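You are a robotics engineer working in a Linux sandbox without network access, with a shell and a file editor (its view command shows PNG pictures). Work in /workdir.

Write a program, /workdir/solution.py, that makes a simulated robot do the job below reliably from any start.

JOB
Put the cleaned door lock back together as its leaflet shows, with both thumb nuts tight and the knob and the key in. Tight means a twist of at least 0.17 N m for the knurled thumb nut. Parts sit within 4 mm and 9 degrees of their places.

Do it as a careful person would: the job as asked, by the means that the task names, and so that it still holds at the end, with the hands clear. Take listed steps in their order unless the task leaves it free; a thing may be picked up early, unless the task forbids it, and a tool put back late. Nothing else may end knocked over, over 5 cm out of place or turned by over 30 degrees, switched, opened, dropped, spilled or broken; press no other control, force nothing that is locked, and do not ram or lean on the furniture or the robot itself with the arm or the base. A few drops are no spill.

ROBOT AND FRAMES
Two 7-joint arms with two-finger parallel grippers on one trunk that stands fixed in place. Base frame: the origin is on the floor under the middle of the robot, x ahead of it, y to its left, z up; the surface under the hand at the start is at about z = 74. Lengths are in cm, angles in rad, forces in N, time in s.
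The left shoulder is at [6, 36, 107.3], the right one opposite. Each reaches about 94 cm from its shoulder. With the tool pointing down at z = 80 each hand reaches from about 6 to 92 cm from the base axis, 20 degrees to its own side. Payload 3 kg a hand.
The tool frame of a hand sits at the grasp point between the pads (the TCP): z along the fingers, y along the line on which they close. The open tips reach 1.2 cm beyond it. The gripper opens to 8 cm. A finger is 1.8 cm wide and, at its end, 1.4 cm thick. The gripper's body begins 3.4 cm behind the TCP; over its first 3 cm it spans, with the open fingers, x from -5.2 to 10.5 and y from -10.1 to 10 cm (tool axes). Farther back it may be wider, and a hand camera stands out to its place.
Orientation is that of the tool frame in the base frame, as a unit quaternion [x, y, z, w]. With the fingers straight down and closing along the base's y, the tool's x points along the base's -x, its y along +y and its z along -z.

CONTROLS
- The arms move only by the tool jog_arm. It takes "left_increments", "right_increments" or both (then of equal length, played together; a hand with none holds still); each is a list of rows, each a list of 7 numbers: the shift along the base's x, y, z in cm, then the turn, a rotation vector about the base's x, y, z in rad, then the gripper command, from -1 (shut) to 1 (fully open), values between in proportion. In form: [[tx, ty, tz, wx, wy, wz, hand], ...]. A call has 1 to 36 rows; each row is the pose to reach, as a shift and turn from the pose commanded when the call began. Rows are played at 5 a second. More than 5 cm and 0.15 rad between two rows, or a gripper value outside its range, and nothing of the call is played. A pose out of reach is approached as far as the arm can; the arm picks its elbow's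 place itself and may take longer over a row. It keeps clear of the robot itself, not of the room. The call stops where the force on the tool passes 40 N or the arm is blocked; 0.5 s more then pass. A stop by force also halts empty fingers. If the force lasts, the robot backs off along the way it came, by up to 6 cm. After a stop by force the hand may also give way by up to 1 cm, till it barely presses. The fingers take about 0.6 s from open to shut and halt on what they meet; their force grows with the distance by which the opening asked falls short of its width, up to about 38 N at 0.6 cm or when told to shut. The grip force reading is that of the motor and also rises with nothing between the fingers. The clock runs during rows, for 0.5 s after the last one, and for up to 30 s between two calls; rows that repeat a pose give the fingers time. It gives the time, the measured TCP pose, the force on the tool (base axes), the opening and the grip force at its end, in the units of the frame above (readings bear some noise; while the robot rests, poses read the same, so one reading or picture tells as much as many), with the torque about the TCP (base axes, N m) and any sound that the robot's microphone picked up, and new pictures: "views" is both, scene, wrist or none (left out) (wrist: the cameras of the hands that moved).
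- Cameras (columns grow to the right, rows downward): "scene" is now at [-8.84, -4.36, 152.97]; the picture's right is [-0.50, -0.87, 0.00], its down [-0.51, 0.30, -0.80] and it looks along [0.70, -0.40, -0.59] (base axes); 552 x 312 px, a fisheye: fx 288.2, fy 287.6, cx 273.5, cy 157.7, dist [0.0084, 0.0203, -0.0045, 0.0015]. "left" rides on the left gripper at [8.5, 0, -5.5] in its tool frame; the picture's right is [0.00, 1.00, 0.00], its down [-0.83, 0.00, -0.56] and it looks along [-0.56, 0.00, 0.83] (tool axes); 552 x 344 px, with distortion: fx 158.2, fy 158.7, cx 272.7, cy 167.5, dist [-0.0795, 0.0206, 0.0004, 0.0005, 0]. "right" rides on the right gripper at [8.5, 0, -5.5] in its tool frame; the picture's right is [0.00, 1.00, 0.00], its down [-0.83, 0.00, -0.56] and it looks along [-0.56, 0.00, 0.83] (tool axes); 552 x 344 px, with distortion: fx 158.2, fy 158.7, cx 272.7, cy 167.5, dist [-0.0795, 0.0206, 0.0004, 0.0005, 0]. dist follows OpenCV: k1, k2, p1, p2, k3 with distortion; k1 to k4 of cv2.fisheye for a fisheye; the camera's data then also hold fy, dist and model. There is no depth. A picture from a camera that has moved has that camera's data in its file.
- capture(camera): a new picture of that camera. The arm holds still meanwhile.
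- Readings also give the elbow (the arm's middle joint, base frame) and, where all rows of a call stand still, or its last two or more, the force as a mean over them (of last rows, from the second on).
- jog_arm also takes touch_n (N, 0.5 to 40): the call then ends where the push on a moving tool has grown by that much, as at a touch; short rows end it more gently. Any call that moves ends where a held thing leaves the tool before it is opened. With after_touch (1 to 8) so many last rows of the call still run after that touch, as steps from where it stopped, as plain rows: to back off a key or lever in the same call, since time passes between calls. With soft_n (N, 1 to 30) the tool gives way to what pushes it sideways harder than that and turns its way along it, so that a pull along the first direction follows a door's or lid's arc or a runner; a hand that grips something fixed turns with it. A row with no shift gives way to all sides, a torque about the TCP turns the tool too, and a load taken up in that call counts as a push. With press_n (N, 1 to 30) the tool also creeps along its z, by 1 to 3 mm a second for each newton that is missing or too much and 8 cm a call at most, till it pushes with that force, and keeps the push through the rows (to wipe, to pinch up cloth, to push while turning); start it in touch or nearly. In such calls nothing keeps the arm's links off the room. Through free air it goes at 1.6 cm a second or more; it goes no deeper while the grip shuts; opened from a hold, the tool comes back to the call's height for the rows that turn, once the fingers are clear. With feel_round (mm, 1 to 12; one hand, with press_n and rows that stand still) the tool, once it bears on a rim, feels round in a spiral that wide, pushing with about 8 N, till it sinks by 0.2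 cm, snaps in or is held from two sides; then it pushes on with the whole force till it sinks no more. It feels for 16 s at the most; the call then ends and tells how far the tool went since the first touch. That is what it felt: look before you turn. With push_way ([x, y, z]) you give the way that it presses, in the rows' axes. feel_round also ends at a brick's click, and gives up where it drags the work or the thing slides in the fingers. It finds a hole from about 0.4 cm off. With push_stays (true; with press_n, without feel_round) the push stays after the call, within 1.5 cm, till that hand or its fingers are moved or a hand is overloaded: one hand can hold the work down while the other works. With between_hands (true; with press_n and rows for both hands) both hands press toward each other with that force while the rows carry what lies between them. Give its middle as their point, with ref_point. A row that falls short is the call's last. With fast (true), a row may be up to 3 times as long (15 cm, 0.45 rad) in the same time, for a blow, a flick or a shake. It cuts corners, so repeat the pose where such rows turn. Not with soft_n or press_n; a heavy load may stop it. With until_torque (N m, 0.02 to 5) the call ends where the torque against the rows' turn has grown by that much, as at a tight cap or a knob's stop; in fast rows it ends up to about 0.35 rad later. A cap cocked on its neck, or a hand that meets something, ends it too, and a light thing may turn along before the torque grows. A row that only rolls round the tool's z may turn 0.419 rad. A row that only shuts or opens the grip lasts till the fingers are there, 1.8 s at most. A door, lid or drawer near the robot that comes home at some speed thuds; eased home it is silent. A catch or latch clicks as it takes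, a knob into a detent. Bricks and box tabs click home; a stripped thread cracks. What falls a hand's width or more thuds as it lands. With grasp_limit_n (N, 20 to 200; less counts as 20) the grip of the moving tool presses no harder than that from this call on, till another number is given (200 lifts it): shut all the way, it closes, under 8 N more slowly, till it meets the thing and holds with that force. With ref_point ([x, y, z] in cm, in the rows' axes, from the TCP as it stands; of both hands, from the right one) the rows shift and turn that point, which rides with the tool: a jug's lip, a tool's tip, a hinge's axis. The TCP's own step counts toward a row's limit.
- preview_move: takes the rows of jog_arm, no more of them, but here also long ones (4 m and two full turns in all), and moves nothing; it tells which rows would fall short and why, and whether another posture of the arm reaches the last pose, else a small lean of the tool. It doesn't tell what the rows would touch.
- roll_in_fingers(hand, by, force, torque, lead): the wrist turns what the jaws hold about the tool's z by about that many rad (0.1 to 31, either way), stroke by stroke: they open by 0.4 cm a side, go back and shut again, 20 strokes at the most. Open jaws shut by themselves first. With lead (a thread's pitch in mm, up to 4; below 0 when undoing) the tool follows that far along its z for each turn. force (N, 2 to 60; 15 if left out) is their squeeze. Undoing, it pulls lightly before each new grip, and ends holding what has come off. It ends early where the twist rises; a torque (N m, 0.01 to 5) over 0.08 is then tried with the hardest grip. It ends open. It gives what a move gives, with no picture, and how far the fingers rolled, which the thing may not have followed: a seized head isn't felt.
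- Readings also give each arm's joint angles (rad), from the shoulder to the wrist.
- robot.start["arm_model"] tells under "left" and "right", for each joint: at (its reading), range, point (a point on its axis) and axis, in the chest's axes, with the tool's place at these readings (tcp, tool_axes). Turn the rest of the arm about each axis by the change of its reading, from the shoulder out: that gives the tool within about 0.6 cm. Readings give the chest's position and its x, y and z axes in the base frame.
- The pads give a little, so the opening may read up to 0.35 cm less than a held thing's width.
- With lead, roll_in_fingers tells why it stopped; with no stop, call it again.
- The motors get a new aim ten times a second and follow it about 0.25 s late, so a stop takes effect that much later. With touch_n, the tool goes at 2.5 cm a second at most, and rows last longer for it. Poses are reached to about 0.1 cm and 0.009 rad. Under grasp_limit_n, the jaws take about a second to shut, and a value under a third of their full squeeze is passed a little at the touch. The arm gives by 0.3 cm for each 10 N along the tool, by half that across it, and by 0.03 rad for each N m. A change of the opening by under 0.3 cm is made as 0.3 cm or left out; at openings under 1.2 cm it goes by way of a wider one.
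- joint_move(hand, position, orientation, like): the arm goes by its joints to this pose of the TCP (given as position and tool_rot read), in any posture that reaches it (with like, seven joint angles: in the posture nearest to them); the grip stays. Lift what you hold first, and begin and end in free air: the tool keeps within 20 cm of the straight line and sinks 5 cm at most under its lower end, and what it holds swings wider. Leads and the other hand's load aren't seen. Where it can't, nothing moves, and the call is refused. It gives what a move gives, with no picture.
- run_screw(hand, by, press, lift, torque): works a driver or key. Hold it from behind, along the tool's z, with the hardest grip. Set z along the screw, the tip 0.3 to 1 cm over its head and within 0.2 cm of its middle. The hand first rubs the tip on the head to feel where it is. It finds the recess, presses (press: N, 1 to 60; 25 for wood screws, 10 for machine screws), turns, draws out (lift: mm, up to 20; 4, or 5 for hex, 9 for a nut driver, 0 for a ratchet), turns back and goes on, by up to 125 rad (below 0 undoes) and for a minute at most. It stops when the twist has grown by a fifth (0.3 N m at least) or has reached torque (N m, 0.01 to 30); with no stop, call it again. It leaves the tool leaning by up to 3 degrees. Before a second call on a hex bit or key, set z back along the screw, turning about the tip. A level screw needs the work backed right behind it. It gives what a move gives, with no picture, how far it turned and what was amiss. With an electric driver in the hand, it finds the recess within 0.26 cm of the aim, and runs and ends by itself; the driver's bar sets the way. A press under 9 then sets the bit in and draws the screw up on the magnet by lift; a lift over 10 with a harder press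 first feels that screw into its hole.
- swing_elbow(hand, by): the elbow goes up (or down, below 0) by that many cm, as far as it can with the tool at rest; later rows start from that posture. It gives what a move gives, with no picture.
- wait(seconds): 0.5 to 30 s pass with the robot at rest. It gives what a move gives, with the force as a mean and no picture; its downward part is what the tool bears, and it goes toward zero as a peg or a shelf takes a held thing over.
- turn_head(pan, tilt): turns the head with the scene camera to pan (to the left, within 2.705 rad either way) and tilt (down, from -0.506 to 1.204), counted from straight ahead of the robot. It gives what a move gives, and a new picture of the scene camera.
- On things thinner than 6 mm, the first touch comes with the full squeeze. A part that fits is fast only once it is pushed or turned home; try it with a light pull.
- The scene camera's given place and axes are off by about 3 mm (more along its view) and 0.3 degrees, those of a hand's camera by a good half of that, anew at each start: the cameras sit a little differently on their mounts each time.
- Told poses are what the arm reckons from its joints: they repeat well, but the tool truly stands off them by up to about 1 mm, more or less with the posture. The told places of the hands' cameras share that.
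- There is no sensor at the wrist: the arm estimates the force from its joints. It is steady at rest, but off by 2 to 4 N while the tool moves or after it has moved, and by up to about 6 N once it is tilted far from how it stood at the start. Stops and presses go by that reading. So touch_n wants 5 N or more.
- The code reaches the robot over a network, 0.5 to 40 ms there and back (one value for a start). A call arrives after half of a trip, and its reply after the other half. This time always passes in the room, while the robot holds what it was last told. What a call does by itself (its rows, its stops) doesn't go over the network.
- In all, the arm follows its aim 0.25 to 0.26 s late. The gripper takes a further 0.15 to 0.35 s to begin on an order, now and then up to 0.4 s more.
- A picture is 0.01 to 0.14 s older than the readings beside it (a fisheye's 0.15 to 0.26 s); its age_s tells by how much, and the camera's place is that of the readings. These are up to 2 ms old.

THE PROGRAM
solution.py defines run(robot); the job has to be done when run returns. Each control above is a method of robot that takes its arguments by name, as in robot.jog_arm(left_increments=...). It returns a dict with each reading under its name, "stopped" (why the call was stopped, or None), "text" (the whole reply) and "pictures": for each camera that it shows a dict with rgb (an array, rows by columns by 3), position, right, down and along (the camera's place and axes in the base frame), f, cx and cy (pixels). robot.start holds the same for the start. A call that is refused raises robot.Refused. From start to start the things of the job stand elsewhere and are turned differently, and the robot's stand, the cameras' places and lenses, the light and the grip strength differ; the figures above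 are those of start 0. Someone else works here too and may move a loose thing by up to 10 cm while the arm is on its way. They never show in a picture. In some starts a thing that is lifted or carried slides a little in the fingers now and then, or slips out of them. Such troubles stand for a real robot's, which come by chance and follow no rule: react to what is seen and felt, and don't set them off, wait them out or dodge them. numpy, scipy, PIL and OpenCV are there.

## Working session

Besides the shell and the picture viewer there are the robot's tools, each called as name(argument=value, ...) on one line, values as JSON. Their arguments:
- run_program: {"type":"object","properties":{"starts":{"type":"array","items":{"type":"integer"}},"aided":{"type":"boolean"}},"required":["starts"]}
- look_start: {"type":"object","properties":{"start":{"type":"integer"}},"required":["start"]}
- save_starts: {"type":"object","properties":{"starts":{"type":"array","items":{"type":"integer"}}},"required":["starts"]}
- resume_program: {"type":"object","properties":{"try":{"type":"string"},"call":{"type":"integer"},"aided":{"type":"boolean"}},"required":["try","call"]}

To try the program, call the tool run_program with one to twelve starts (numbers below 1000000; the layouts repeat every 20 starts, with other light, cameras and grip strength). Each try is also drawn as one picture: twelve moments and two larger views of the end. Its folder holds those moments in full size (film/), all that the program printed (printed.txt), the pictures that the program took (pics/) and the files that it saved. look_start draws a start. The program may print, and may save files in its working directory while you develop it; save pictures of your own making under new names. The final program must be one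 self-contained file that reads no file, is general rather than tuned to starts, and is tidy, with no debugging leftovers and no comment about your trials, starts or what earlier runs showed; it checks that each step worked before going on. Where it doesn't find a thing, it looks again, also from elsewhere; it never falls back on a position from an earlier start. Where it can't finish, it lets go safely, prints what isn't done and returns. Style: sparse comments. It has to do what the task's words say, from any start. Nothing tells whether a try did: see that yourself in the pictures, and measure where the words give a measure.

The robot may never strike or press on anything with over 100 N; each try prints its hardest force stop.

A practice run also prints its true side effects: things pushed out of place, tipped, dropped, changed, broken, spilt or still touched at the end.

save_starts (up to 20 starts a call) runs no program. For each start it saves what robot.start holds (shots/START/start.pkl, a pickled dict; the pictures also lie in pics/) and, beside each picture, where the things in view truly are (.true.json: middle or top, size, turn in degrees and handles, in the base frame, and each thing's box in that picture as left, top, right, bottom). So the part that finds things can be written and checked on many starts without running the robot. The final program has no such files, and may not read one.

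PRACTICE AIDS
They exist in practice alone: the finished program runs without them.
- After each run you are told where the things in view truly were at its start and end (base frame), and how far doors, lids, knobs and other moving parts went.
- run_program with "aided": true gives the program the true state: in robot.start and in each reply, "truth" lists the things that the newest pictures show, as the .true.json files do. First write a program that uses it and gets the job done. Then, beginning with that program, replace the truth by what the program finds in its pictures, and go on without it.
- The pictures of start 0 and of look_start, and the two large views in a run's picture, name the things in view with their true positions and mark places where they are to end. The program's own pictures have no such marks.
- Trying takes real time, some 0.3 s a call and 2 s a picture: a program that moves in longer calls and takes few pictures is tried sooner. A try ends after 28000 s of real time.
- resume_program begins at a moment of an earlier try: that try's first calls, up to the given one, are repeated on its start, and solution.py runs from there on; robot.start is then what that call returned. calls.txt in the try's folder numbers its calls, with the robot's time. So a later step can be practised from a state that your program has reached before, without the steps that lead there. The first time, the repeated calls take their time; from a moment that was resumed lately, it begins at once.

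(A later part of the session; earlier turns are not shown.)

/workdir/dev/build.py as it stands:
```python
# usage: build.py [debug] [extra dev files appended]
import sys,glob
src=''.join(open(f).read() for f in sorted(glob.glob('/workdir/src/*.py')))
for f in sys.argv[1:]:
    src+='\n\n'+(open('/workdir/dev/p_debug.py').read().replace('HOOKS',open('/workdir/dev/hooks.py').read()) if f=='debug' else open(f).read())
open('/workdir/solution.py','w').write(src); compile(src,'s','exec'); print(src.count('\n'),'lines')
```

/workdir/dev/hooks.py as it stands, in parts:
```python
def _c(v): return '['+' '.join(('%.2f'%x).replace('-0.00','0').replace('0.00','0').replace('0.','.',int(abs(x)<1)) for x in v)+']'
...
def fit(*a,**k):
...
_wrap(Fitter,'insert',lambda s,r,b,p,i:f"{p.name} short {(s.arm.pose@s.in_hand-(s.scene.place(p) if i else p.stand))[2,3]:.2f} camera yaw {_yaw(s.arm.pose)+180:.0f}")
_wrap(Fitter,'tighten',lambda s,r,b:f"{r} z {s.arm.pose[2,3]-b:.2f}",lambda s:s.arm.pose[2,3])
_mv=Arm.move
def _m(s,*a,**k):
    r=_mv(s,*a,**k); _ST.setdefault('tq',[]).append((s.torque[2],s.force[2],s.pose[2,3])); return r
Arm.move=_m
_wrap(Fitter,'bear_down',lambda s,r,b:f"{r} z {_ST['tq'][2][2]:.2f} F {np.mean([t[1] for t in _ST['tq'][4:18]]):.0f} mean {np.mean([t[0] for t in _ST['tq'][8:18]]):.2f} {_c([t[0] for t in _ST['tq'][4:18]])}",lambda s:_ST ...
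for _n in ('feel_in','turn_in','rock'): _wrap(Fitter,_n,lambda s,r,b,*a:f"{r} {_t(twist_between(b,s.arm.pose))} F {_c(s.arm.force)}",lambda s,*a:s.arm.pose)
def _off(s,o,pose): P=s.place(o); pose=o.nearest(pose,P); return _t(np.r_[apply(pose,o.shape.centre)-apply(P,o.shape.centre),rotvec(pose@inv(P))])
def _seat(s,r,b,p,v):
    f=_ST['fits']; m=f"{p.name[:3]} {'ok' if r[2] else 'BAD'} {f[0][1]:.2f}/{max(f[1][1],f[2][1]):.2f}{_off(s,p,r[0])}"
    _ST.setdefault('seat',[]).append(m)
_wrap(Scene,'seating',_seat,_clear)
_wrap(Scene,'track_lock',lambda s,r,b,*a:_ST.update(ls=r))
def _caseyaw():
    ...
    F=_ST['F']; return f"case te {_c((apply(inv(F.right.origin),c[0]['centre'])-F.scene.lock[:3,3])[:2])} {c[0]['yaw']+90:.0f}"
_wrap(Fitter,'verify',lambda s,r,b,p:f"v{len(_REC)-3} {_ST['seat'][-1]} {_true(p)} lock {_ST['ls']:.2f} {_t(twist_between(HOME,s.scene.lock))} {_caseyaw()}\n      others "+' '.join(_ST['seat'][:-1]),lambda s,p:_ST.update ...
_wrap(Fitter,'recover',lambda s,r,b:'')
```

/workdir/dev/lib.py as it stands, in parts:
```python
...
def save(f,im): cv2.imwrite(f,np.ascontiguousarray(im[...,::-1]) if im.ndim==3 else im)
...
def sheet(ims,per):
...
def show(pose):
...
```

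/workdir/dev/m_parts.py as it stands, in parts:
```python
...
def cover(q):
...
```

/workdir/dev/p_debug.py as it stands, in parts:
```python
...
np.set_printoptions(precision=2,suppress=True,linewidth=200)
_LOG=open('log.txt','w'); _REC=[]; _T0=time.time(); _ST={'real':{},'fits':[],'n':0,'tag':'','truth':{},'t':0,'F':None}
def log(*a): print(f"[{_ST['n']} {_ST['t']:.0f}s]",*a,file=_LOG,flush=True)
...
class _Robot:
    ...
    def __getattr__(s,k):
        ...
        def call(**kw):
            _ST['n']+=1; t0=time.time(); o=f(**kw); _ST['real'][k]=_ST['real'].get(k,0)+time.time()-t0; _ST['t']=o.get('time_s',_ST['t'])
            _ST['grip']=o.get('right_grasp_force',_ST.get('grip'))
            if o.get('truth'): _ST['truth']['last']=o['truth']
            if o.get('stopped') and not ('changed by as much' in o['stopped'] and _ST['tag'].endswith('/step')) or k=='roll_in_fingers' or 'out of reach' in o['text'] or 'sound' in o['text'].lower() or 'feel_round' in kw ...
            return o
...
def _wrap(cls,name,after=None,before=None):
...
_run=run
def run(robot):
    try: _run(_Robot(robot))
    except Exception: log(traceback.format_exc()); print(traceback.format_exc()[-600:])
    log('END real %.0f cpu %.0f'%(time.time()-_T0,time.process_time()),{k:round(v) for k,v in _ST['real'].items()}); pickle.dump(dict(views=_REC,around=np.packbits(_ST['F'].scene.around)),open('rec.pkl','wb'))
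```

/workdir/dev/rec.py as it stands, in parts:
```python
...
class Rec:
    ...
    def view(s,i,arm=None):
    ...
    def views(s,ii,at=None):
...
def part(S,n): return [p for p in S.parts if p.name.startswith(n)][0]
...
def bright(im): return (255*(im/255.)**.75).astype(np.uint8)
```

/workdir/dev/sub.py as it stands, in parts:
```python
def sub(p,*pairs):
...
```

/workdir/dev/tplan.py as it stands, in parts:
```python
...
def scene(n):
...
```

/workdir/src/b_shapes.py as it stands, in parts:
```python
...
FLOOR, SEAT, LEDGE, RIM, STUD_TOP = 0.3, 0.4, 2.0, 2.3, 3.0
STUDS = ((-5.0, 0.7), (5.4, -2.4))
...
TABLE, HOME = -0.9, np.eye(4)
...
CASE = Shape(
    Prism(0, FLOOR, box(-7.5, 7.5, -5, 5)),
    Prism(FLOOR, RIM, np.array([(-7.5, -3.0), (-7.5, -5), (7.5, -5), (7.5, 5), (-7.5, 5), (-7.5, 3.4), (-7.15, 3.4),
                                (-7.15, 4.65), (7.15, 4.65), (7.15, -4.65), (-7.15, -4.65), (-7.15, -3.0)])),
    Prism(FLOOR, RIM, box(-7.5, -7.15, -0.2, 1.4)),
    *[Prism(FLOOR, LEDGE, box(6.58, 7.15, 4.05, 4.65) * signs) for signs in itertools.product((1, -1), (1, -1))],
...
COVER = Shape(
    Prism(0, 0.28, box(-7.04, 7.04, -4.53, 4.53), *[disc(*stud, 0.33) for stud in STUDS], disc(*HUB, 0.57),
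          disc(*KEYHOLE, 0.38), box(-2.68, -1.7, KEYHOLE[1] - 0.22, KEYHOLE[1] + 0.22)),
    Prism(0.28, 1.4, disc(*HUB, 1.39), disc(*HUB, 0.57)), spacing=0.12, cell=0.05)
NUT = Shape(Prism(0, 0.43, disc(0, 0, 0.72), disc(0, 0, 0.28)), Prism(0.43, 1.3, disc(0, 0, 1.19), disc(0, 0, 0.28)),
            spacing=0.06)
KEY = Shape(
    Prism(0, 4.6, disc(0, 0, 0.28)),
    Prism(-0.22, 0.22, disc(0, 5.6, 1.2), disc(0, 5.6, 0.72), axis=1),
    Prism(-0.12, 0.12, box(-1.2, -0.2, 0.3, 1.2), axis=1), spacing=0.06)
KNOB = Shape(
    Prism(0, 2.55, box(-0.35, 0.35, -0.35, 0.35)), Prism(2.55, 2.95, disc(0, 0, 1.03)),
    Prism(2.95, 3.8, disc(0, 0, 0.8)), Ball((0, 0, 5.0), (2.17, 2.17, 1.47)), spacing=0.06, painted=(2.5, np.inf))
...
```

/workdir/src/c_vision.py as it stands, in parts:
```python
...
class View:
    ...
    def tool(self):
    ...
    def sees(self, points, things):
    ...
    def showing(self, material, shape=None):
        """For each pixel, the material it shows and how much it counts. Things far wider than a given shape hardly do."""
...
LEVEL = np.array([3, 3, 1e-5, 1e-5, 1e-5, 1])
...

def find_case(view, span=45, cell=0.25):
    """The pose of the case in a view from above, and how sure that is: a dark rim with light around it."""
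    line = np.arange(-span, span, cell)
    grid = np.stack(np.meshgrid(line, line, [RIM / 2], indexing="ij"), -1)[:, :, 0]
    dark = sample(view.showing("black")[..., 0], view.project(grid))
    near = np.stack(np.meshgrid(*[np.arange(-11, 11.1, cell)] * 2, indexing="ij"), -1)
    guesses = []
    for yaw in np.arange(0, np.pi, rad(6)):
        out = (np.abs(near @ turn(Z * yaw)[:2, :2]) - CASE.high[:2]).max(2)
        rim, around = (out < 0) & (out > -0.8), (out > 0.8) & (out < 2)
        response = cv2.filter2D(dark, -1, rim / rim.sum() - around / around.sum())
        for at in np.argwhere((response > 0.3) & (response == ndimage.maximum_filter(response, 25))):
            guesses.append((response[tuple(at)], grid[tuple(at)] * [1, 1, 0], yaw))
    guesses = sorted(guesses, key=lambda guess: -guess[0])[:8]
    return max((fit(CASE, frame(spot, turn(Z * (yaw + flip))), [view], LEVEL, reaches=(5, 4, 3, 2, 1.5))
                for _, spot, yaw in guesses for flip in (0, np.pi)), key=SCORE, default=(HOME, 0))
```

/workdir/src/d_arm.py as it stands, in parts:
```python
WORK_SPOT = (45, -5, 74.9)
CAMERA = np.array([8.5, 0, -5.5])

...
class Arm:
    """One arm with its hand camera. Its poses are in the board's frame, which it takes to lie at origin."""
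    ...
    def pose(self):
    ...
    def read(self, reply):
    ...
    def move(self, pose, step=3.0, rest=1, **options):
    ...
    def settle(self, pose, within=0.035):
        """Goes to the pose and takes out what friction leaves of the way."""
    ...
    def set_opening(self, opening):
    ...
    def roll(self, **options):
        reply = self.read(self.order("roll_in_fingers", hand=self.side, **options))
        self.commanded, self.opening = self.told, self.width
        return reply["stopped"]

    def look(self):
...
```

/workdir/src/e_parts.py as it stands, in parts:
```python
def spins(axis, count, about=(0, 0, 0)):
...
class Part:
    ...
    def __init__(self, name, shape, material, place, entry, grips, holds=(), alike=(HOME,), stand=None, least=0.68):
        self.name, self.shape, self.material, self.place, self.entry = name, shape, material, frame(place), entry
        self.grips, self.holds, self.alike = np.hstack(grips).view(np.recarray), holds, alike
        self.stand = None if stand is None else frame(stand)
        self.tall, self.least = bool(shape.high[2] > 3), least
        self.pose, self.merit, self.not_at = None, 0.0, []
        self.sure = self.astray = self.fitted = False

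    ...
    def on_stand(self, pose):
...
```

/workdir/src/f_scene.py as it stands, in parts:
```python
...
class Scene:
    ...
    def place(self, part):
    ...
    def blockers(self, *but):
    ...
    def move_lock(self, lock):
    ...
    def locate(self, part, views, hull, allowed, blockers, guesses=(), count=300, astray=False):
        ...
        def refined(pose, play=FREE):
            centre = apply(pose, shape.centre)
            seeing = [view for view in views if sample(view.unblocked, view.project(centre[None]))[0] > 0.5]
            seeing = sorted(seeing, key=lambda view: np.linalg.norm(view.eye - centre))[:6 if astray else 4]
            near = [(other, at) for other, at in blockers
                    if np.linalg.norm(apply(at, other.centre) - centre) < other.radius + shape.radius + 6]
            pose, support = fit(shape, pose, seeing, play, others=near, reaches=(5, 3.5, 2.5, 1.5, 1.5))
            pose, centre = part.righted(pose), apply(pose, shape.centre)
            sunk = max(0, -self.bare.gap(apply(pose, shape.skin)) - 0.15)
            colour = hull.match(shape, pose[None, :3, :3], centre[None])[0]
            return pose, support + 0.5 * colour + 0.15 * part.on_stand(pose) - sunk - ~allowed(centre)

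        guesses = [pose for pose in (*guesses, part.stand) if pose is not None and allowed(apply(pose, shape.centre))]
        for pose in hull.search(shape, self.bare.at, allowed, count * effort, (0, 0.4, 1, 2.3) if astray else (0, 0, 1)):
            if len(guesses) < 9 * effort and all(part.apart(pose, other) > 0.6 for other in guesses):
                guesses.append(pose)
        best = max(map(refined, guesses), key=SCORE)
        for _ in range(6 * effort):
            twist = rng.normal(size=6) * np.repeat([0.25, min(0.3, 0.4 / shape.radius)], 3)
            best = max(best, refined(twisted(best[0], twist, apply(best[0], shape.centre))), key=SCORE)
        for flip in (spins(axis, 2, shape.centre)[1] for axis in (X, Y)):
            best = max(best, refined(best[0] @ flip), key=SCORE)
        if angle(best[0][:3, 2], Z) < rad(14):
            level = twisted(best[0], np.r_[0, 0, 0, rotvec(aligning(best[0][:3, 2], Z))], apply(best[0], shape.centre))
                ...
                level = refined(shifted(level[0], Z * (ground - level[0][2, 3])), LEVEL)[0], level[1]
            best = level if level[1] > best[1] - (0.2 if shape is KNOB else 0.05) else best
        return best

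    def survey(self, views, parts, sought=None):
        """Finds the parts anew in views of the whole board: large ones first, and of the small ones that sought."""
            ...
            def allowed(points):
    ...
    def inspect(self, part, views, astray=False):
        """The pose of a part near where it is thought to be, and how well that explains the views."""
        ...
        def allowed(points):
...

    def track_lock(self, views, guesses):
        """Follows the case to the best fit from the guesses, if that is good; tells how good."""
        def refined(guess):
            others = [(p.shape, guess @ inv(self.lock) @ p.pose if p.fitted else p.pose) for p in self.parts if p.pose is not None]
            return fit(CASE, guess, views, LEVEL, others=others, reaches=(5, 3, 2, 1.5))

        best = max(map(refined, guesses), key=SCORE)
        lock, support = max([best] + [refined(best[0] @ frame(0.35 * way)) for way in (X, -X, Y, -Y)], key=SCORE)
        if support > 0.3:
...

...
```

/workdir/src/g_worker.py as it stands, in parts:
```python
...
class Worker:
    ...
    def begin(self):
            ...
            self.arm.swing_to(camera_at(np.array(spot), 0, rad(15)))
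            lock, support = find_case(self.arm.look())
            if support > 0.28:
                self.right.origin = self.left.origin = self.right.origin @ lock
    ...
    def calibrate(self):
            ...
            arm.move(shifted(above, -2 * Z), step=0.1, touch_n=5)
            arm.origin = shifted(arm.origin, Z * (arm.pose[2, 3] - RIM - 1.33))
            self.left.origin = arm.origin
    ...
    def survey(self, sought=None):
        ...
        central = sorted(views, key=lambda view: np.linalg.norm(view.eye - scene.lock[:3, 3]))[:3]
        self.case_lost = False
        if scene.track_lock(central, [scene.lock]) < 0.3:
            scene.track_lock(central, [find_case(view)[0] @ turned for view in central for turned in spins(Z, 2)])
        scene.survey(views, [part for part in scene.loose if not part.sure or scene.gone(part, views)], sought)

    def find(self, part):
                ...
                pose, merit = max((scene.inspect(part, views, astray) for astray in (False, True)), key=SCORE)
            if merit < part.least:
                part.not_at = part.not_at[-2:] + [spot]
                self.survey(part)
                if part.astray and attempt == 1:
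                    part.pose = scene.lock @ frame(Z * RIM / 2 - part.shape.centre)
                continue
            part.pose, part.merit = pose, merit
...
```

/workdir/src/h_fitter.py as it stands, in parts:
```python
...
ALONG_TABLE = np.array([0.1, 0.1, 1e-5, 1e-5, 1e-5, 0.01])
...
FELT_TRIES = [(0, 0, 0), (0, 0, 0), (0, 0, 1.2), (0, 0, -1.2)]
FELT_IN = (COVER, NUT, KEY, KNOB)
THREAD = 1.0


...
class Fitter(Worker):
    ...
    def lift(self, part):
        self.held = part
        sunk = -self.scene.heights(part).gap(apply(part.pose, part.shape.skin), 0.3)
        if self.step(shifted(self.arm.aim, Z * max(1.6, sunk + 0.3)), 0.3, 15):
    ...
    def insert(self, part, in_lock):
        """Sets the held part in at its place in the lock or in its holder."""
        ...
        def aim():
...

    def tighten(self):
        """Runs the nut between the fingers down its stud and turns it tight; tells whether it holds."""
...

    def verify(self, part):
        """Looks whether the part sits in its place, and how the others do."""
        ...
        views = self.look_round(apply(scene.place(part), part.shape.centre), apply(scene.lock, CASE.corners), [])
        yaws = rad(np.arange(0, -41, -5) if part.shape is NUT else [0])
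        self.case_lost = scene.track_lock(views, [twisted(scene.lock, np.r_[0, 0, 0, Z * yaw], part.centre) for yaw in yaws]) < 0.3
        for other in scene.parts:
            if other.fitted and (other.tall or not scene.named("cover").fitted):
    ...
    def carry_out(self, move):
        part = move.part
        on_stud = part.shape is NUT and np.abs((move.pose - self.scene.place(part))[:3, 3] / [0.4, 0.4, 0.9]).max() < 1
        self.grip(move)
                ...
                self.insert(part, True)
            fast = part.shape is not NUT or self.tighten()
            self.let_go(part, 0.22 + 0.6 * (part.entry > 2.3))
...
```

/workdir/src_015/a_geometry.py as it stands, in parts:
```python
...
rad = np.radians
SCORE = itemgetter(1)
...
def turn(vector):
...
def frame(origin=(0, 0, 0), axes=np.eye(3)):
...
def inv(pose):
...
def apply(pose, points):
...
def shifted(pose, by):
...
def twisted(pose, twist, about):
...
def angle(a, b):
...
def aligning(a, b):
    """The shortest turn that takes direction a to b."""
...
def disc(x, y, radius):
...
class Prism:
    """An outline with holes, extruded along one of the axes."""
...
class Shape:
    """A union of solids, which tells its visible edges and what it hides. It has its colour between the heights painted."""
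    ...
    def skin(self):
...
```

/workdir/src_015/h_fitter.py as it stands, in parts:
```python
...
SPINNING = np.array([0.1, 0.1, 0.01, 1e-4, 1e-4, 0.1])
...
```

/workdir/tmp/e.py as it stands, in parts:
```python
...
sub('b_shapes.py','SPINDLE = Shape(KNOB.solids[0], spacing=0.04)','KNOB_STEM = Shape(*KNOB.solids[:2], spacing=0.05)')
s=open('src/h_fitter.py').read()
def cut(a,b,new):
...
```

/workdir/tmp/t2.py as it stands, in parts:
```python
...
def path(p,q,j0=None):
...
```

```bash
cd /workdir && cat dev/sub.py && python - <<'E'
import sys; sys.path.insert(0,'dev')
from sub import sub
import re
s=open('src/h_fitter.py').read()
a=s.index("    def tighten(self):"); b=s.index("    def verify(self, part):")
s=s[:a]+'''    def tighten(self, nut):
        """Runs the nut between the fingers down its stud till it resists for good, and turns it tight; tells whether it is."""
        self.held, resisted = None, False
        for _ in range(10):
            stop, rolled = self.arm.roll(by=30, torque=0.25 if nut.rolled < 0.85 * THREAD else 0.15, lead=LEAD)
            nut.rolled += rolled
            if stop and "torque" not in stop or nut.rolled > SPINNING and rolled > 11:
                return False
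            if stop and resisted and rolled < 0.4 or nut.rolled > 1.3 * THREAD and rolled < 11:
                return self.bear_down(nut)
            resisted = bool(stop)
        return False

    def bear_down(self, nut, stroke=1.3):
        """Turns the nut on with the fingertips pressed on its top, which twists it harder than the jaws can.

        Tells whether it did so with the nut down on the cover.
        """
        arm = self.arm
        arm.move(shifted(arm.aim, 2.2 * Z), 0.5)
        under = frame(np.r_[arm.pose[:2, 3], nut.place[2, 3]])
        under, _ = fit(NUT, under, [arm.look()], ALONG_TABLE, others=self.scene.blockers(nut))
        back = turn(Z * min(0, arm.limits[6, 1] - 0.2 - stroke - arm.joints[6]))
        top = frame(apply(under, Z * (NUT.high[2] + TIPS)), aligning(arm.aim[:3, 2], -Z) @ arm.aim[:3, :3] @ back)
        arm.set_opening(1.3)
        arm.settle(shifted(top, 0.8 * Z))
        done = not arm.move(shifted(arm.aim, -1.9 * Z), 0.25) and arm.pose[2, 3] < top[2, 3] + 0.2 and arm.force[2] > 14
        done = done and not arm.move(arm.aim @ frame(axes=turn(Z * stroke)))
        arm.move(shifted(arm.aim, Z * (top[2, 3] + 0.8 - arm.aim[2, 3])), 0.5, rest=0)
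        self.in_hand = inv(arm.pose) @ under
        return done

'''+s[b:]
open('src/h_fitter.py','w').write(s)
sub('h_fitter.py',
"FELT_IN = (COVER, NUT, KEY, KNOB)\nTHREAD = 1.0\n",
"FELT_IN = (COVER, KEY, KNOB)\n\n# The studs' lead in mm, the turn in rad that takes a nut down, and one that shows that it hasn't caught.\nLEAD, THREAD, SPINNING = 1.0, 35, 60\n",
"        self.held = part\n        sunk =","        self.held, part.rolled = part, 0.0\n        sunk =",
"on_stud = part.shape is NUT and np.abs(","on_stud = 0 < part.rolled < SPINNING and np.abs(",
"or self.tighten()","or self.tighten(part)",
"""        yaws = rad(np.arange(0, -41, -5) if part.shape is NUT else [0])
        self.case_lost = scene.track_lock(views, [twisted(scene.lock, np.r_[0, 0, 0, Z * yaw], part.centre) for yaw in yaws]) < 0.3
""","""        self.case_lost = not scene.follow_lock(views)
""")
sub('d_arm.py',"""        self.commanded, self.opening = self.told, self.width
        return reply["stopped"]""","""        self.commanded, self.opening = self.told, self.width
        return reply["stopped"], reply["fingers rolled"]""",
"CAMERA = np.array([8.5, 0, -5.5])","CAMERA, TIPS = np.array([8.5, 0, -5.5]), 1.3")
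sub('e_parts.py',"self.pose, self.merit, self.not_at = None, 0.0, []","self.pose, self.merit, self.not_at, self.rolled = None, 0.0, [], 0.0")
sub('g_worker.py',"""        self.case_lost = False
        if scene.track_lock(central, [scene.lock]) < 0.3:
            scene.track_lock(central, [find_case(view)[0] @ turned for view in central for turned in spins(Z, 2)])
""","""        self.case_lost = False
        scene.follow_lock(central)
""",
"RIM - 1.33))","RIM - TIPS - 0.03))",
"""            if merit < part.least:
                part.not_at = part.not_at[-2:] + [spot]
                self.survey(part)
                if part.astray and attempt == 1:
                    part.pose = scene.lock @ frame(Z * RIM / 2 - part.shape.centre)
""","""            if merit < part.least - 0.08 * part.astray:
                part.not_at = part.not_at[-2:] + [spot]
                self.survey(part)
                if attempt == (1 if part.astray else 3):
                    part.pose, part.astray = scene.lock @ frame(Z * RIM / 2 - part.shape.centre), True
""")
sub('f_scene.py',
"""    def track_lock(self, views, guesses):
        \"\"\"Follows the case to the best fit from the guesses, if that is good; tells how good.\"\"\"
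""","""    def follow_lock(self, views):
        \"\"\"Finds the case again, where it was or elsewhere; tells whether it did.\"\"\"
""",
"""        best = max(map(refined, guesses), key=SCORE)
        lock, support = max([best] + [refined(best[0] @ frame(0.35 * way)) for way in (X, -X, Y, -Y)], key=SCORE)
        if support > 0.3:
            self.move_lock(lock)
        return support
""","""        best = refined(self.lock)
        if best[1] < 0.45:
            guesses = [find_case(view)[0] @ turned for view in views for turned in spins(Z, 2)]
            best = max([best] + [refined(guess) for guess in guesses if angle(guess[:3, 0], self.lock[:3, 0]) < rad(90)], key=SCORE)
        lock, support = max([best] + [refined(best[0] @ frame(0.35 * way)) for way in (X, -X, Y, -Y)], key=SCORE)
        if support > 0.3:
            self.move_lock(lock)
        return support > 0.3
""",
"""            return pose, support + 0.5 * colour + 0.15 * part.on_stand(pose) - sunk - ~allowed(centre)
""","""            shown = max((view.sees(apply(pose, shape.skin[:60]), near).mean() for view in seeing), default=0)
            return pose, support + 0.5 * colour + 0.15 * part.on_stand(pose) - sunk - 2 * max(0, 0.4 - shown) - ~allowed(centre)
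""",
"(0.2 if shape is KNOB else 0.05)","(0.2 if shape in (KNOB, NUT) else 0.05)")
E
sed -n 1,125p src/a_geometry.py
```

```text
def sub(p,*pairs):
    p='/workdir/'+(p if '/' in p else 'src/'+p); s=open(p).read()
    for a,b in zip(pairs[::2],pairs[1::2]):
        assert a in s,(p,a); s=s.replace(a,b)
    open(p,'w').write(s)
"""Reassemble the door lock in the order of its leaflet. Lengths are in cm, poses are 4x4 matrices."""
import itertools
from dataclasses import dataclass, replace
from functools import cache, cached_property
from operator import itemgetter

import cv2
import numpy as np
from scipy import ndimage
from scipy.spatial import cKDTree
from scipy.spatial.transform import Rotation

X, Y, Z = np.eye(3)
rad = np.radians
SCORE = itemgetter(1)


class Trouble(Exception):
    """A step can't be carried out as planned."""


def unit(v):
    return v / (np.linalg.norm(v, axis=-1, keepdims=True) + 1e-12)


def turn(vector):
    return cv2.Rodrigues(np.asarray(vector, float))[0]


def rotvec(matrix):
    return Rotation.from_matrix(matrix[:3, :3]).as_rotvec()


def frame(origin=(0, 0, 0), axes=np.eye(3)):
    pose = np.eye(4)
    pose[:3, :3], pose[:3, 3] = axes, origin
    return pose


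def inv(pose):
    return frame(-pose[:3, 3] @ pose[:3, :3], pose[:3, :3].T)


def apply(pose, points):
    return np.asarray(points, float) @ pose[:3, :3].T + pose[:3, 3]


def shifted(pose, by):
    return frame(pose[:3, 3] + by, pose[:3, :3])


def twisted(pose, twist, about):
    axes = turn(twist[3:])
    return frame(about + twist[:3] + axes @ (pose[:3, 3] - about), axes @ pose[:3, :3])


def twist_between(a, b):
    return np.r_[b[:3, 3] - a[:3, 3], rotvec(b @ inv(a))]


def angle(a, b):
    return np.arccos(np.clip(unit(a) @ unit(b), -1, 1))


def aligning(a, b):
    """The shortest turn that takes direction a to b."""
    axis = np.cross(a, b)
    if np.linalg.norm(axis) < 1e-9:
        axis = np.cross(a, [0.6, 0.8, 0.1])
    return turn(unit(axis) * angle(a, b))


def tool_axes(yaw, pitch=0.0):
    """Fingers down, the camera facing the way of yaw; pitch raises the camera's side."""
    return turn(Z * yaw) @ turn(Y * pitch) @ np.diag([-1.0, 1, -1])


def box(x0, x1, y0, y1):
    return np.array([[x0, y0], [x1, y0], [x1, y1], [x0, y1]], float)


def disc(x, y, radius):
    return np.array([x, y, radius], float)


def mirrored(*half):
    return np.array([*half, *[(x, -y) for x, y in half[::-1]]], float)


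def within(ring, x, y):
    if ring.ndim == 1:
        return np.hypot(x - ring[0], y - ring[1]) < ring[2]
    inside = False
    for (ax, ay), (bx, by) in zip(ring, np.roll(ring, -1, 0)):
        if ay != by:
            inside = inside ^ (((ay > y) != (by > y)) & (x < (bx - ax) * (y - ay) / (by - ay) + ax))
    return inside


def line(a, b, spacing):
    count = max(2, int(np.linalg.norm(b - a) / spacing))
    return a + (np.arange(count)[:, None] + 0.5) / count * (b - a), np.tile(unit(b - a), (count, 1))


def circle(centre, u, v, spacing):
    count = max(8, int(2 * np.pi * np.linalg.norm(u) / spacing))
    a = np.arange(count)[:, None] * 2 * np.pi / count
    return centre + np.cos(a) * u + np.sin(a) * v, unit(np.cos(a) * v - np.sin(a) * u)


class Prism:
    """An outline with holes, extruded along one of the axes."""

    def __init__(self, low, high, *rings, axis=2):
        self.low, self.high, self.rings = low, high, rings
        self.order = [i for i in range(3) if i != axis] + [axis]
        self.back = np.argsort(self.order)

    def bounds(self):
        ring = self.rings[0]
        flat = ring if ring.ndim == 2 else ring[:2] + [[-ring[2]], [ring[2]]]
        return np.array([[*flat.min(0), self.low], [*flat.max(0), self.high]])[:, self.back]

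    def holds(self, *xyz):
        x, y, z = (xyz[i] for i in self.order)
```

```bash
cd /workdir && python - <<'E'
import sys; sys.path.insert(0,'dev')
from sub import sub
s=open('dev/hooks.py').read()
a=s.index("_mv=Arm.move"); b=s.index("for _n in ('feel_in'")
s=s[:a]+'''_mv=Arm.move
def _m(s,*a,**k):
    r=_mv(s,*a,**k); _ST.setdefault('tq',[]).append((s.torque[2],s.force[2],s.pose[2,3])); return r
Arm.move=_m
def _nutyaw(p):
    F=_ST['F']; T=[t for t in _ST['truth'].get('last',[]) if 'size' in t]; n=[t for t in T if 'nut' in t['name']]; c=[t for t in T if t['name'].endswith('cover')]
    if not n or not c or p.shape is not NUT: return ''
    n=min(n,key=lambda t:np.linalg.norm(apply(inv(F.right.origin),t['centre'])-F.scene.place(p)[:3,3])); return f"nutyaw {(n['yaw']-c[0]['yaw'])%360:.0f}"
_wrap(Fitter,'bear_down',lambda s,r,b,p:f"{r} rolled {p.rolled:.1f} fit {_ST['fits'][-1][1]:.2f} off {_c((_ST['fits'][-1][0]-b)[:2,3])} z {_ST['tq'][-3][2]:.2f} F {_ST['tq'][-3][1]:.0f} {_ST['tq'][-2][1]:.0f} Tz {_ST['tq'][-2][0]:.2f} {_nutyaw(p)}",lambda s,p:s.arm.pose)
'''+s[b:]
open('dev/hooks.py','w').write(s)
sub('dev/hooks.py',"_wrap(Scene,'track_lock',lambda s,r,b,*a:_ST.update(ls=r))","_wrap(Scene,'follow_lock',lambda s,r,b,*a:_ST.update(ls=max(f[1] for f in _ST['fits'][-5:])))",
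'''_wrap(Fitter,'tighten',lambda s,r,b:f"{r} z {s.arm.pose[2,3]-b:.2f}",lambda s:s.arm.pose[2,3])''','''_wrap(Fitter,'tighten',lambda s,r,b,p:None if r else f"FAILED z {s.arm.pose[2,3]-b:.2f}",lambda s,p:s.arm.pose[2,3])''',
'''{_caseyaw()}\\n''','''{_caseyaw()} {_nutyaw(p)}\\n''')
sub('dev/p_debug.py',"_ST['n']+=1; t0=time.time();","assert time.time()-_T0<_CAP,'time cap'\n            _ST['n']+=1; t0=time.time();","_LOG=open(","_CAP=5700; import os; _LOG=open(",
"    try: _run(_Robot(robot))","    log(os.getcwd())\n    try: _run(_Robot(robot))")
E
cat dev/lib.py | head -30; cat > dev/t_ph.py <<'E'
from rec import *
R=Rec('023_start69'); S=R.scene(82); V=R.views([82,83,84]); t=time.time(); print(S.follow_lock(V),S.lock[:3,3],time.time()-t)
for run,i,n in (('023_start60',146,3),('023_start62',142,3),('023_start62',112,6),('023_start60',131,6)):
    R=Rec(run); S=R.scene(i); V=R.views(list(range(i,i+n))); p=part(S,'first')
    for a in (False,True):
        t=time.time(); pose,m=S.inspect(p,V,a); print(run,i,a,pose[:3,3].round(2),round(m,2),round(time.time()-t))
E
python dev/build.py debug && python dev/t_ph.py
```

```text
import glob,os
_d=os.path.dirname(os.path.abspath(__file__))
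for _f in sorted(glob.glob(_d+'/../src/*.py')): exec(compile(open(_f).read(),_f,'exec'))
import pickle
def load(f): return pickle.load(open(f,'rb'))
def save(f,im): cv2.imwrite(f,np.ascontiguousarray(im[...,::-1]) if im.ndim==3 else im)
def up(im,k): return cv2.resize(im,None,fx=k,fy=k,interpolation=cv2.INTER_CUBIC)
def sheet(ims,per):
    h=max(i.shape[0] for i in ims); w=max(i.shape[1] for i in ims)
    ims=[np.pad(i,((0,h-i.shape[0]),(0,w-i.shape[1]),(0,0))) for i in ims]; ims+=[ims[0]*0]*(-len(ims)%per)
    return np.vstack([np.hstack(ims[i:i+per]) for i in range(0,len(ims),per)])
np.set_printoptions(precision=3,suppress=True,linewidth=160)
class FakeArm:
    def __init__(s,side='right'): s.mount=np.eye(4); s.side=side; s.origin=np.eye(4)
def view_of(rec,arm):
    arm.told=rec['pose'] if 'pose' in rec else frame(rec['p'],rec['R']); arm.width=rec['w']
    v=View(rec['pic'],arm); v.truth=rec.get('truth'); return v
def overlay(v,items,half=(45,35),k=4,others=(),at=None):
    """items: [(shape,pose)]"""
    m=np.round(v.project(apply(items[0][1],items[0][0].centre) if at is None else at)); m=np.clip(m,0,[551,343])
    im=up(cv2.getRectSubPix(v.rgb,(2*half[0],2*half[1]),(m[0]+.5,m[1]+.5)),k); im=(255*(im/255.)**.75).astype(np.uint8)
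    for (shape,pose),c in zip(items,[(255,0,0),(0,255,255),(255,0,255),(0,255,0)]*5):
        pts,_=v.outline(shape,pose,[o for o in list(others)+list(items) if o[1] is not pose])
        for p in v.project(apply(pose,pts))[::2]:
            cv2.circle(im,tuple(np.int32(((p-m-.5+np.array(half))*k-.5+k/2-k/2)*16)),9,c,-1,cv2.LINE_AA,4)
    return im
def show(pose):
    z=pose[:3,2]; return f"{pose[:3,3]} yaw {np.degrees(np.arctan2(pose[1,0],pose[0,0])):.1f} tilt {np.degrees(angle(z,Z)):.1f}"
def bright(im): return (255*(im/255.)**.75).astype(np.uint8)
1991 lines
False [0.243 0.071 0.   ] 9.314388751983643
023_start60 146 False [-0.48 -1.36  0.35] 0.26 1
023_start60 146 True [-5.8  -3.66  3.45] 0.62 3
023_start62 142 False [-2.77  0.01  2.38] 0.59 1
023_start62 142 True [-2.77  0.01  2.38] 0.99 3
023_start62 112 False [-3.81  0.52  2.39] 0.47 1
023_start62 112 True [-3.8   0.53  2.34] 0.88 5
023_start60 131 False [-6.27 -3.54  3.52] 0.38 1
023_start60 131 True [-6.24 -3.59  3.44] 0.65 5
```

```bash
cd /workdir && cat > dev/t_ph2.py <<'E'
from rec import *
R=Rec('023_start69'); S=R.scene(82); V=R.views([82,83,84])
others=lambda g:[(p.shape, g @ inv(S.lock) @ p.pose if p.fitted else p.pose) for p in S.parts if p.pose is not None]
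for v in V:
    t=time.time(); p,s=find_case(v); print(show(p),s,time.time()-t)
g=frame((3.05,-.73,0),turn(Z*rad(4))); p,s=fit(CASE,g,V,LEVEL,others=others(g),reaches=(5,3,2,1.5)); print(show(p),s)
save('tmp/a.png',sheet([bright(v.rgb) for v in V]+[np.uint8(255*v.showing('black')[...,[0,0,0]]) for v in V],3))
E
python dev/t_ph2.py
```

```text
[ 17.909 -25.951   0.   ] yaw -0.1 tilt 0.0 0.1438269178303309 1.2914762496948242
[ -9.103 -24.583   0.   ] yaw 1.1 tilt 0.0 0.1723272232334704 1.2393534183502197
[ 4.235 -0.389  0.   ] yaw -179.6 tilt 0.0 0.12057143085628763 1.2742063999176025
[ 3.001 -0.629  0.   ] yaw 3.7 tilt 0.0 0.5474423317527786
```

View /workdir/tmp/a.png

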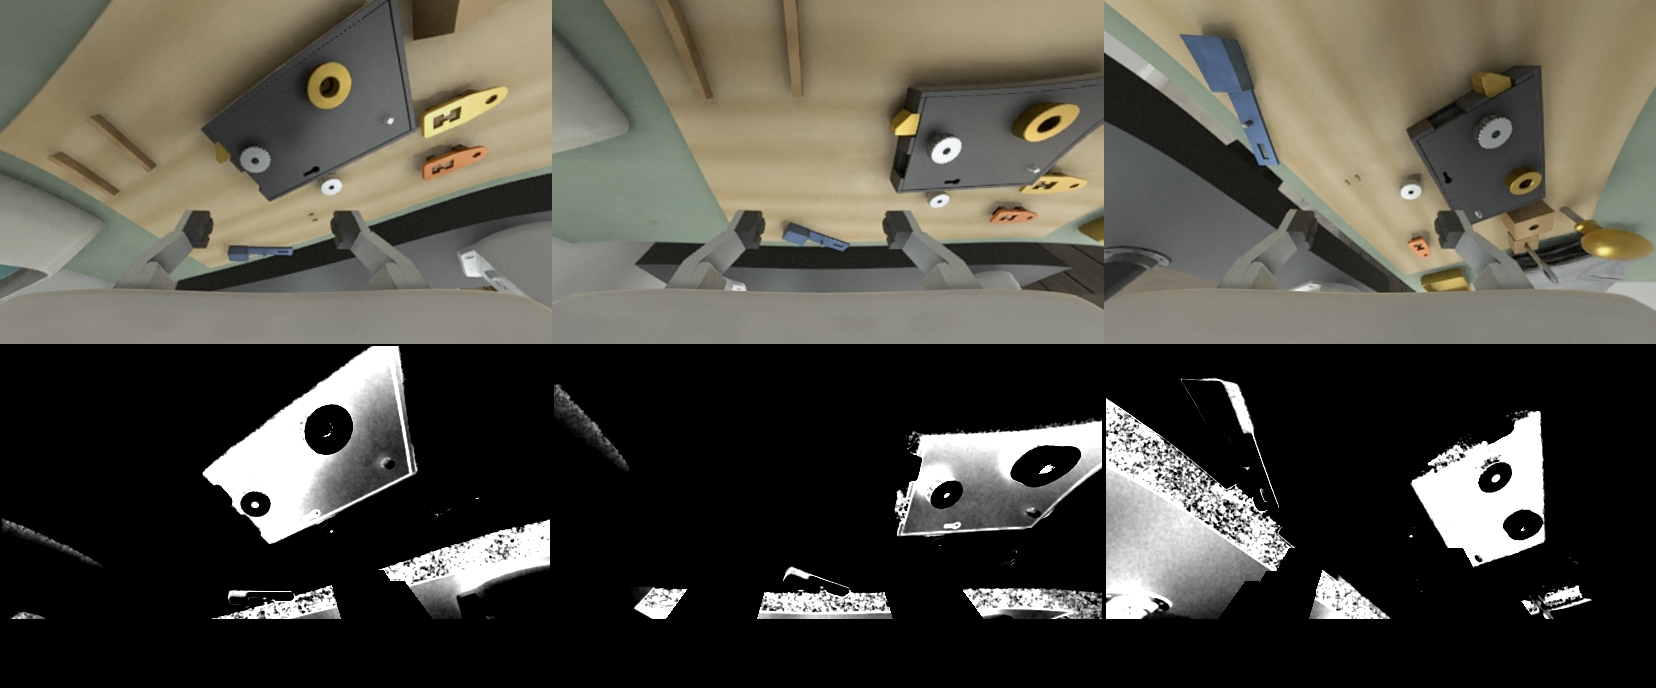

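```bash
cd /workdir && python - <<'E'
import sys; sys.path.insert(0,'dev')
from sub import sub
sub('c_vision.py',
'''def find_case(view, span=45, cell=0.25):
    """The pose of the case in a view from above, and how sure that is: a dark rim with light around it."""''',
'''def case_guesses(view, span, count, cell=0.25):
    """Poses at which a view from above shows something like the case: a dark rim with light around it."""''',
'''    guesses = sorted(guesses, key=lambda guess: -guess[0])[:8]
    return max((fit(CASE, frame(spot, turn(Z * (yaw + flip))), [view], LEVEL, reaches=(5, 4, 3, 2, 1.5))
                for _, spot, yaw in guesses for flip in (0, np.pi)), key=SCORE, default=(HOME, 0))
''','''    guesses = sorted(guesses, key=lambda guess: -guess[0])[:count]
    return [frame(spot, turn(Z * (yaw + flip))) for _, spot, yaw in guesses for flip in (0, np.pi)]
''')
sub('g_worker.py','''            lock, support = find_case(self.arm.look())
''','''            view = self.arm.look()
            fits = [fit(CASE, guess, [view], LEVEL, reaches=(5, 4, 3, 2, 1.5)) for guess in case_guesses(view, 45, 8)]
            lock, support = max(fits, key=SCORE, default=(HOME, 0))
''')
sub('f_scene.py','''            guesses = [find_case(view)[0] @ turned for view in views for turned in spins(Z, 2)]
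            best = max([best] + [refined(guess) for guess in guesses if angle(guess[:3, 0], self.lock[:3, 0]) < rad(90)], key=SCORE)
''','''            guesses = [guess for view in views for guess in case_guesses(view, 20, 4) if guess[:3, 0] @ self.lock[:3, 0] > 0]
            best = max([best] + [refined(guess) for guess in guesses], key=SCORE)
''',"reaches=(5, 3, 2, 1.5))\n\n        best","reaches=(7, 5, 3, 2, 1.5) if guess is not self.lock else (5, 3, 2, 1.5))\n\n        best")
E
cat > dev/t_ph2.py <<'E'
from rec import *
for run,i in (('023_start69',82),('023_start62',109),('015_start48',132),('015_start48',52),('015_start41',38)):
    R=Rec(run); S=R.scene(i+3); V=R.views([i,i+1,i+2]); L=S.lock
    for off in ((2,1,10),(-1,-4,-25)):
        S.move_lock(L@frame((off[0],off[1],0),turn(Z*rad(off[2])))); t=time.time(); r=S.follow_lock(V); print(run,i,r,show(inv(L)@S.lock),round(time.time()-t,1))
E
python dev/t_ph2.py; grep -rn "find_case" src dev/hooks.py
```

```text
023_start69 82 True [ 2.742 -0.759 -0.   ] yaw 2.4 tilt 0.0 4.3
023_start69 82 True [ 2.742 -0.759 -0.   ] yaw 2.4 tilt 0.0 3.8
023_start62 109 True [ 0.058  0.    -0.   ] yaw -0.0 tilt 0.0 3.9
023_start62 109 True [ 0.058  0.    -0.   ] yaw -0.0 tilt 0.0 3.8
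015_start48 132 True [ 0.177  0.001 -0.   ] yaw 0.0 tilt 0.0 3.9
015_start48 132 True [ 0.177  0.001 -0.   ] yaw 0.0 tilt 0.0 3.8
015_start48 52 True [ 0.001  0.    -0.   ] yaw 0.0 tilt 0.0 4.3
015_start48 52 True [ 0.001  0.    -0.   ] yaw 0.0 tilt 0.0 4.3
015_start41 38 True [-0.018 -0.016  0.   ] yaw -0.2 tilt 0.0 4.0
015_start41 38 True [-0.018 -0.016  0.   ] yaw -0.2 tilt 0.0 3.9
```

```bash
cd /workdir && cat > dev/t_closed.py <<'E'
from rec import *
CL=Shape(*CASE.solids,*[Prism(s.low+2.05,s.high+2.05,*s.rings) for s in COVER.solids],spacing=0.12,cell=0.05)
LID=Shape(*[Prism(s.low+2.05,s.high+2.05,*s.rings) for s in COVER.solids],*[Prism(2.3,2.9,disc(*st,.29)) for st in STUDS],spacing=0.08,cell=0.05)
E={}
for run in sys.argv[1:]:
    R=Rec(run); n=0; m=0
    for i,r in enumerate(R.r):
        if not r['parts'][6][1] or not r['truth']: continue
        S=None
        if r['tag'].endswith('verify') and i+2<len(R.r) and R.r[i+2]['tag'].endswith('verify') and n<4: ii=[i,i+1,i+2]; n+=1; kind='verify'
        elif 'insert' in r['tag'] and r['tag'].endswith('check_hold') and 'insert' in R.r[i-1]['tag'] and m<5: ii=[i]; m+=1; kind='aim'
        else: continue
        S=R.scene(i); V=R.views(ii); T=[t for t in r['truth'] if 'size' in t and 'case' in t['name']]
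        if not T: continue
        true=apply(inv(r['origin']),T[0]['centre'])[:2]
        if np.abs(true-S.lock[:2,3]).max()>.8: continue
        oth=[(p.shape,p.pose) for p in S.parts if p.pose is not None and p.name!=r['held']]
        if r['held']: oth.append((part(S,r['held']).shape,V[0].tool@r['in_hand']))
        o2=[o for o in oth if o[0] is not COVER]; out=''
        for nm,sh,o in (('case',CASE,oth),('closed',CL,o2),('lid',LID,o2)):
            p,s=fit(sh,S.lock,V,LEVEL if kind=='verify' else ALONG_TABLE/5,others=o,reaches=(5,3,2,1.5) if kind=='verify' else (2.5,1.5,1.5))
            e=true-p[:2,3]; E.setdefault((kind,nm),[]).append(e); out+=f" {nm} {e.round(2)} {np.degrees(np.arctan2(p[1,0],p[0,0])):.1f} {s:.2f}"
        print(run,i,kind,(r['held'] or '')[:3],out)
for k,v in E.items(): v=np.array(v); print(k,len(v),'mean',v.mean(0).round(3),'sd',v.std(0).round(3),'max',np.abs(v).max(0).round(2))
E
python dev/t_closed.py 015_start41 015_start48 015_start51 015_start57 023_start60 023_start62 023_start69 | tail -50
```

```text
015_start41 148 verify   case [0.   0.14] -0.2 0.52 closed [0.02 0.14] -0.2 0.46 lid [0.02 0.14] -0.3 0.44
015_start41 157 aim kno  case [-0.01  0.15] -0.2 0.57 closed [-0.    0.15] -0.2 0.58 lid [-0.    0.14] -0.2 0.54
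015_start41 158 verify   case [-0.01  0.12] -0.2 0.50 closed [0.01 0.12] -0.2 0.47 lid [0.03 0.11] -0.3 0.47
015_start48 131 aim fir  case [-0.11 -0.  ] 0.4 0.60 closed [-0.11 -0.01] 0.4 0.48 lid [-0.09 -0.04] 0.2 0.44
015_start48 132 verify   case [-0.13  0.05] -0.3 0.61 closed [-0.13  0.05] -0.2 0.49 lid [-0.13  0.05] 0.3 0.43
015_start48 141 aim sec  case [-0.11 -0.03] -0.5 0.60 closed [-0.1  -0.03] -0.4 0.44 lid [-0.1  -0.03] -0.3 0.32
015_start48 142 verify   case [-0.07  0.01] -0.1 0.49 closed [-0.05  0.02] 0.0 0.42 lid [-0.01  0.03] 0.1 0.36
015_start48 151 aim key  case [-0.11 -0.03] -0.1 0.56 closed [-0.12 -0.03] -0.1 0.48 lid [-0.13 -0.04] 0.0 0.39
015_start48 152 verify   case [-0.08 -0.04] -0.1 0.55 closed [-0.07 -0.04] -0.0 0.44 lid [-0.05 -0.05] 0.3 0.35
015_start48 166 aim kno  case [-0.12  0.  ] -0.1 0.50 closed [-0.1   0.01] -0.0 0.46 lid [-0.08 -0.01] -0.1 0.45
015_start48 167 aim kno  case [-0.13 -0.02] -0.1 0.53 closed [-0.12 -0.02] -0.0 0.50 lid [-0.1  -0.02] -0.1 0.51
015_start48 168 verify   case [-0.16 -0.01] 0.0 0.57 closed [-0.15 -0.02] 0.0 0.45 lid [-0.13 -0.07] 0.0 0.37
015_start51 100 aim fir  case [-0.14 -0.  ] 1.2 0.62 closed [-0.15 -0.  ] 1.2 0.57 lid [-0.16  0.  ] 1.3 0.54
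015_start51 101 verify   case [-0.18 -0.06] 0.8 0.54 closed [-0.19 -0.07] 0.8 0.54 lid [-0.2  -0.08] 0.9 0.53
015_start51 115 aim sec  case [-0.16 -0.1 ] 0.6 0.65 closed [-0.15 -0.11] 0.7 0.56 lid [-0.15 -0.13] 0.7 0.57
015_start51 116 verify   case [-0.1  -0.06] 0.7 0.57 closed [-0.11 -0.07] 0.7 0.52 lid [-0.13 -0.09] 0.7 0.52
015_start51 125 aim key  case [-0.11 -0.06] 0.7 0.58 closed [-0.11 -0.07] 0.7 0.53 lid [-0.12 -0.09] 0.6 0.51
015_start51 126 verify   case [-0.12 -0.08] 0.7 0.56 closed [-0.13 -0.09] 0.7 0.52 lid [-0.14 -0.12] 0.7 0.50
015_start51 135 aim kno  case [-0.11 -0.03] 0.6 0.54 closed [-0.12 -0.06] 0.7 0.50 lid [-0.12 -0.09] 0.7 0.48
015_start51 136 verify   case [-0.11 -0.07] 0.8 0.49 closed [-0.11 -0.08] 0.8 0.46 lid [-0.11 -0.08] 0.7 0.43
015_start51 148 aim kno  case [-0.1  -0.05] 0.6 0.55 closed [-0.11 -0.07] 0.7 0.51 lid [-0.12 -0.11] 0.7 0.48
015_start57 119 aim fir  case [-0.04 -0.03] 1.7 0.43 closed [-0.05 -0.02] 1.6 0.40 lid [-0.06 -0.01] 1.7 0.37
015_start57 120 verify   case [0.04 0.03] 1.3 0.49 closed [0.01 0.03] 1.4 0.44 lid [-0.01  0.03] 1.4 0.39
015_start57 143 aim sec  case [ 0.08 -0.01] 1.3 0.46 closed [ 0.07 -0.01] 1.4 0.41 lid [0.05 0.  ] 1.4 0.37
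015_start57 144 verify   case [0.14 0.01] 1.6 0.44 closed [0.11 0.01] 1.6 0.39 lid [0.07 0.02] 1.6 0.34
015_start57 153 aim key  case [ 0.12 -0.01] 1.5 0.41 closed [ 0.1  -0.01] 1.5 0.33 lid [ 0.08 -0.01] 1.6 0.28
015_start57 154 aim key  case [ 0.12 -0.03] 1.5 0.40 closed [ 0.09 -0.03] 1.5 0.34 lid [ 0.08 -0.01] 1.5 0.29
015_start57 155 aim key  case [0.1  0.01] 1.5 0.40 closed [0.08 0.01] 1.6 0.34 lid [ 0.07 -0.03] 1.5 0.26
015_start57 179 verify   case [ 0.03 -0.04] 1.6 0.38 closed [ 0.01 -0.03] 1.6 0.33 lid [-0.01 -0.  ] 1.7 0.28
015_start57 219 verify   case [ 0.15 -0.09] 2.3 0.32 closed [ 0.13 -0.08] 2.2 0.29 lid [ 0.1  -0.07] 2.3 0.28
023_start60 121 aim fir  case [-0.15 -0.03] -1.0 0.60 closed [-0.15 -0.03] -1.0 0.61 lid [-0.14 -0.03] -1.0 0.61
023_start60 122 verify   case [-0.3   0.05] -1.4 0.49 closed [-0.28  0.03] -1.3 0.46 lid [-0.26 -0.01] -1.3 0.44
023_start60 164 aim fir  case [-0.25  0.02] -1.2 0.38 closed [-0.26  0.01] -1.2 0.37 lid [-0.29 -0.02] -1.1 0.46
023_start62 108 aim fir  case [-0.08 -0.06] 2.6 0.53 closed [-0.07 -0.06] 2.5 0.58 lid [-0.05 -0.06] 2.5 0.66
023_start62 109 verify   case [-0.05  0.02] 3.2 0.49 closed [-0.08  0.02] 3.2 0.54 lid [-0.06  0.02] 2.9 0.48
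023_start62 119 verify   case [ 0.34 -0.24] 3.2 0.26 closed [ 0.41 -0.29] 3.2 0.20 lid [ 0.45 -0.43] 5.1 0.22
023_start62 129 verify   case [ 0.34 -0.08] 7.3 0.36 closed [0.42 0.  ] 6.2 0.20 lid [0.57 0.13] 4.8 0.17
023_start62 139 verify   case [-0.17 -0.02] 9.5 0.59 closed [-0.15 -0.03] 9.5 0.53 lid [-0.13 -0.07] 9.4 0.54
023_start62 284 aim fir  case [-0.06 -0.04] 20.3 0.53 closed [-0.08 -0.05] 20.3 0.55 lid [-0.09 -0.06] 20.2 0.60
023_start69 81 aim fir  case [ 0.11 -0.  ] 1.3 0.59 closed [ 0.11 -0.  ] 1.3 0.52 lid [ 0.13 -0.  ] 1.4 0.43
023_start69 100 aim fir  case [ 0.09 -0.08] 3.6 0.59 closed [ 0.09 -0.07] 3.6 0.60 lid [ 0.09 -0.07] 3.6 0.59
023_start69 101 aim fir  case [ 0.04 -0.01] 3.6 0.64 closed [ 0.05 -0.  ] 3.5 0.65 lid [-0.01 -0.  ] 3.5 0.51
023_start69 102 aim fir  case [ 0.07 -0.06] 3.6 0.65 closed [ 0.07 -0.06] 3.6 0.66 lid [ 0.08 -0.06] 3.6 0.63
023_start69 103 aim fir  case [ 0.1  -0.01] 3.7 0.56 closed [ 0.1  -0.01] 3.7 0.60 lid [ 0.1  -0.01] 3.7 0.60
('aim', 'case') 28 mean [-0.033 -0.006] sd [0.104 0.065] max [0.25 0.19]
('aim', 'closed') 28 mean [-0.036 -0.008] sd [0.1   0.067] max [0.26 0.19]
('aim', 'lid') 28 mean [-0.038 -0.014] sd [0.101 0.07 ] max [0.29 0.18]
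('verify', 'case') 21 mean [-0.016 -0.004] sd [0.157 0.092] max [0.34 0.24]
('verify', 'closed') 21 mean [-0.013 -0.004] sd [0.171 0.098] max [0.42 0.29]
('verify', 'lid') 21 mean [-0.003 -0.01 ] sd [0.191 0.127] max [0.57 0.43]
```

```bash
cd /workdir && cat > dev/t_ph2.py <<'E'
from rec import *
import lib
R=Rec('015_start48'); i=132; S=R.scene(i+3); V=R.views([i,i+1,i+2]); L=S.lock
oth=[(p.shape,p.pose) for p in S.parts if p.pose is not None]
for dx in (-.4,-.2,0,.1,.2,.3,.5):
  for re in ((5,3,2,1.5),(7,5,3,2,1.5),(5,3,2,1.5,1.5,1.5)):
    p,s=fit(CASE,L@frame(dx*X),V,LEVEL,others=oth,reaches=re); print(dx,len(re),(inv(L)@p)[:2,3].round(2),round(s,2),end=' | ')
  print()
E
python dev/t_ph2.py
```

```text
-0.4 4 [-0.37  0.  ] 0.52 | -0.4 5 [-0.36  0.  ] 0.52 | -0.4 6 [-0.36  0.  ] 0.52 | 
-0.2 4 [-0.  0.] 0.62 | -0.2 5 [-0.  0.] 0.62 | -0.2 6 [-0.  0.] 0.62 | 
0 4 [-0.  0.] 0.62 | 0 5 [-0.  0.] 0.62 | 0 6 [-0.  0.] 0.62 | 
0.1 4 [-0.  0.] 0.62 | 0.1 5 [-0.  0.] 0.62 | 0.1 6 [-0.  0.] 0.62 | 
0.2 4 [0. 0.] 0.62 | 0.2 5 [-0.  0.] 0.62 | 0.2 6 [-0.  0.] 0.62 | 
0.3 4 [0.34 0.  ] 0.51 | 0.3 5 [0.34 0.  ] 0.5 | 0.3 6 [0.34 0.  ] 0.51 | 
0.5 4 [0.35 0.  ] 0.51 | 0.5 5 [0.34 0.  ] 0.51 | 0.5 6 [0.34 0.  ] 0.51 | 
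```

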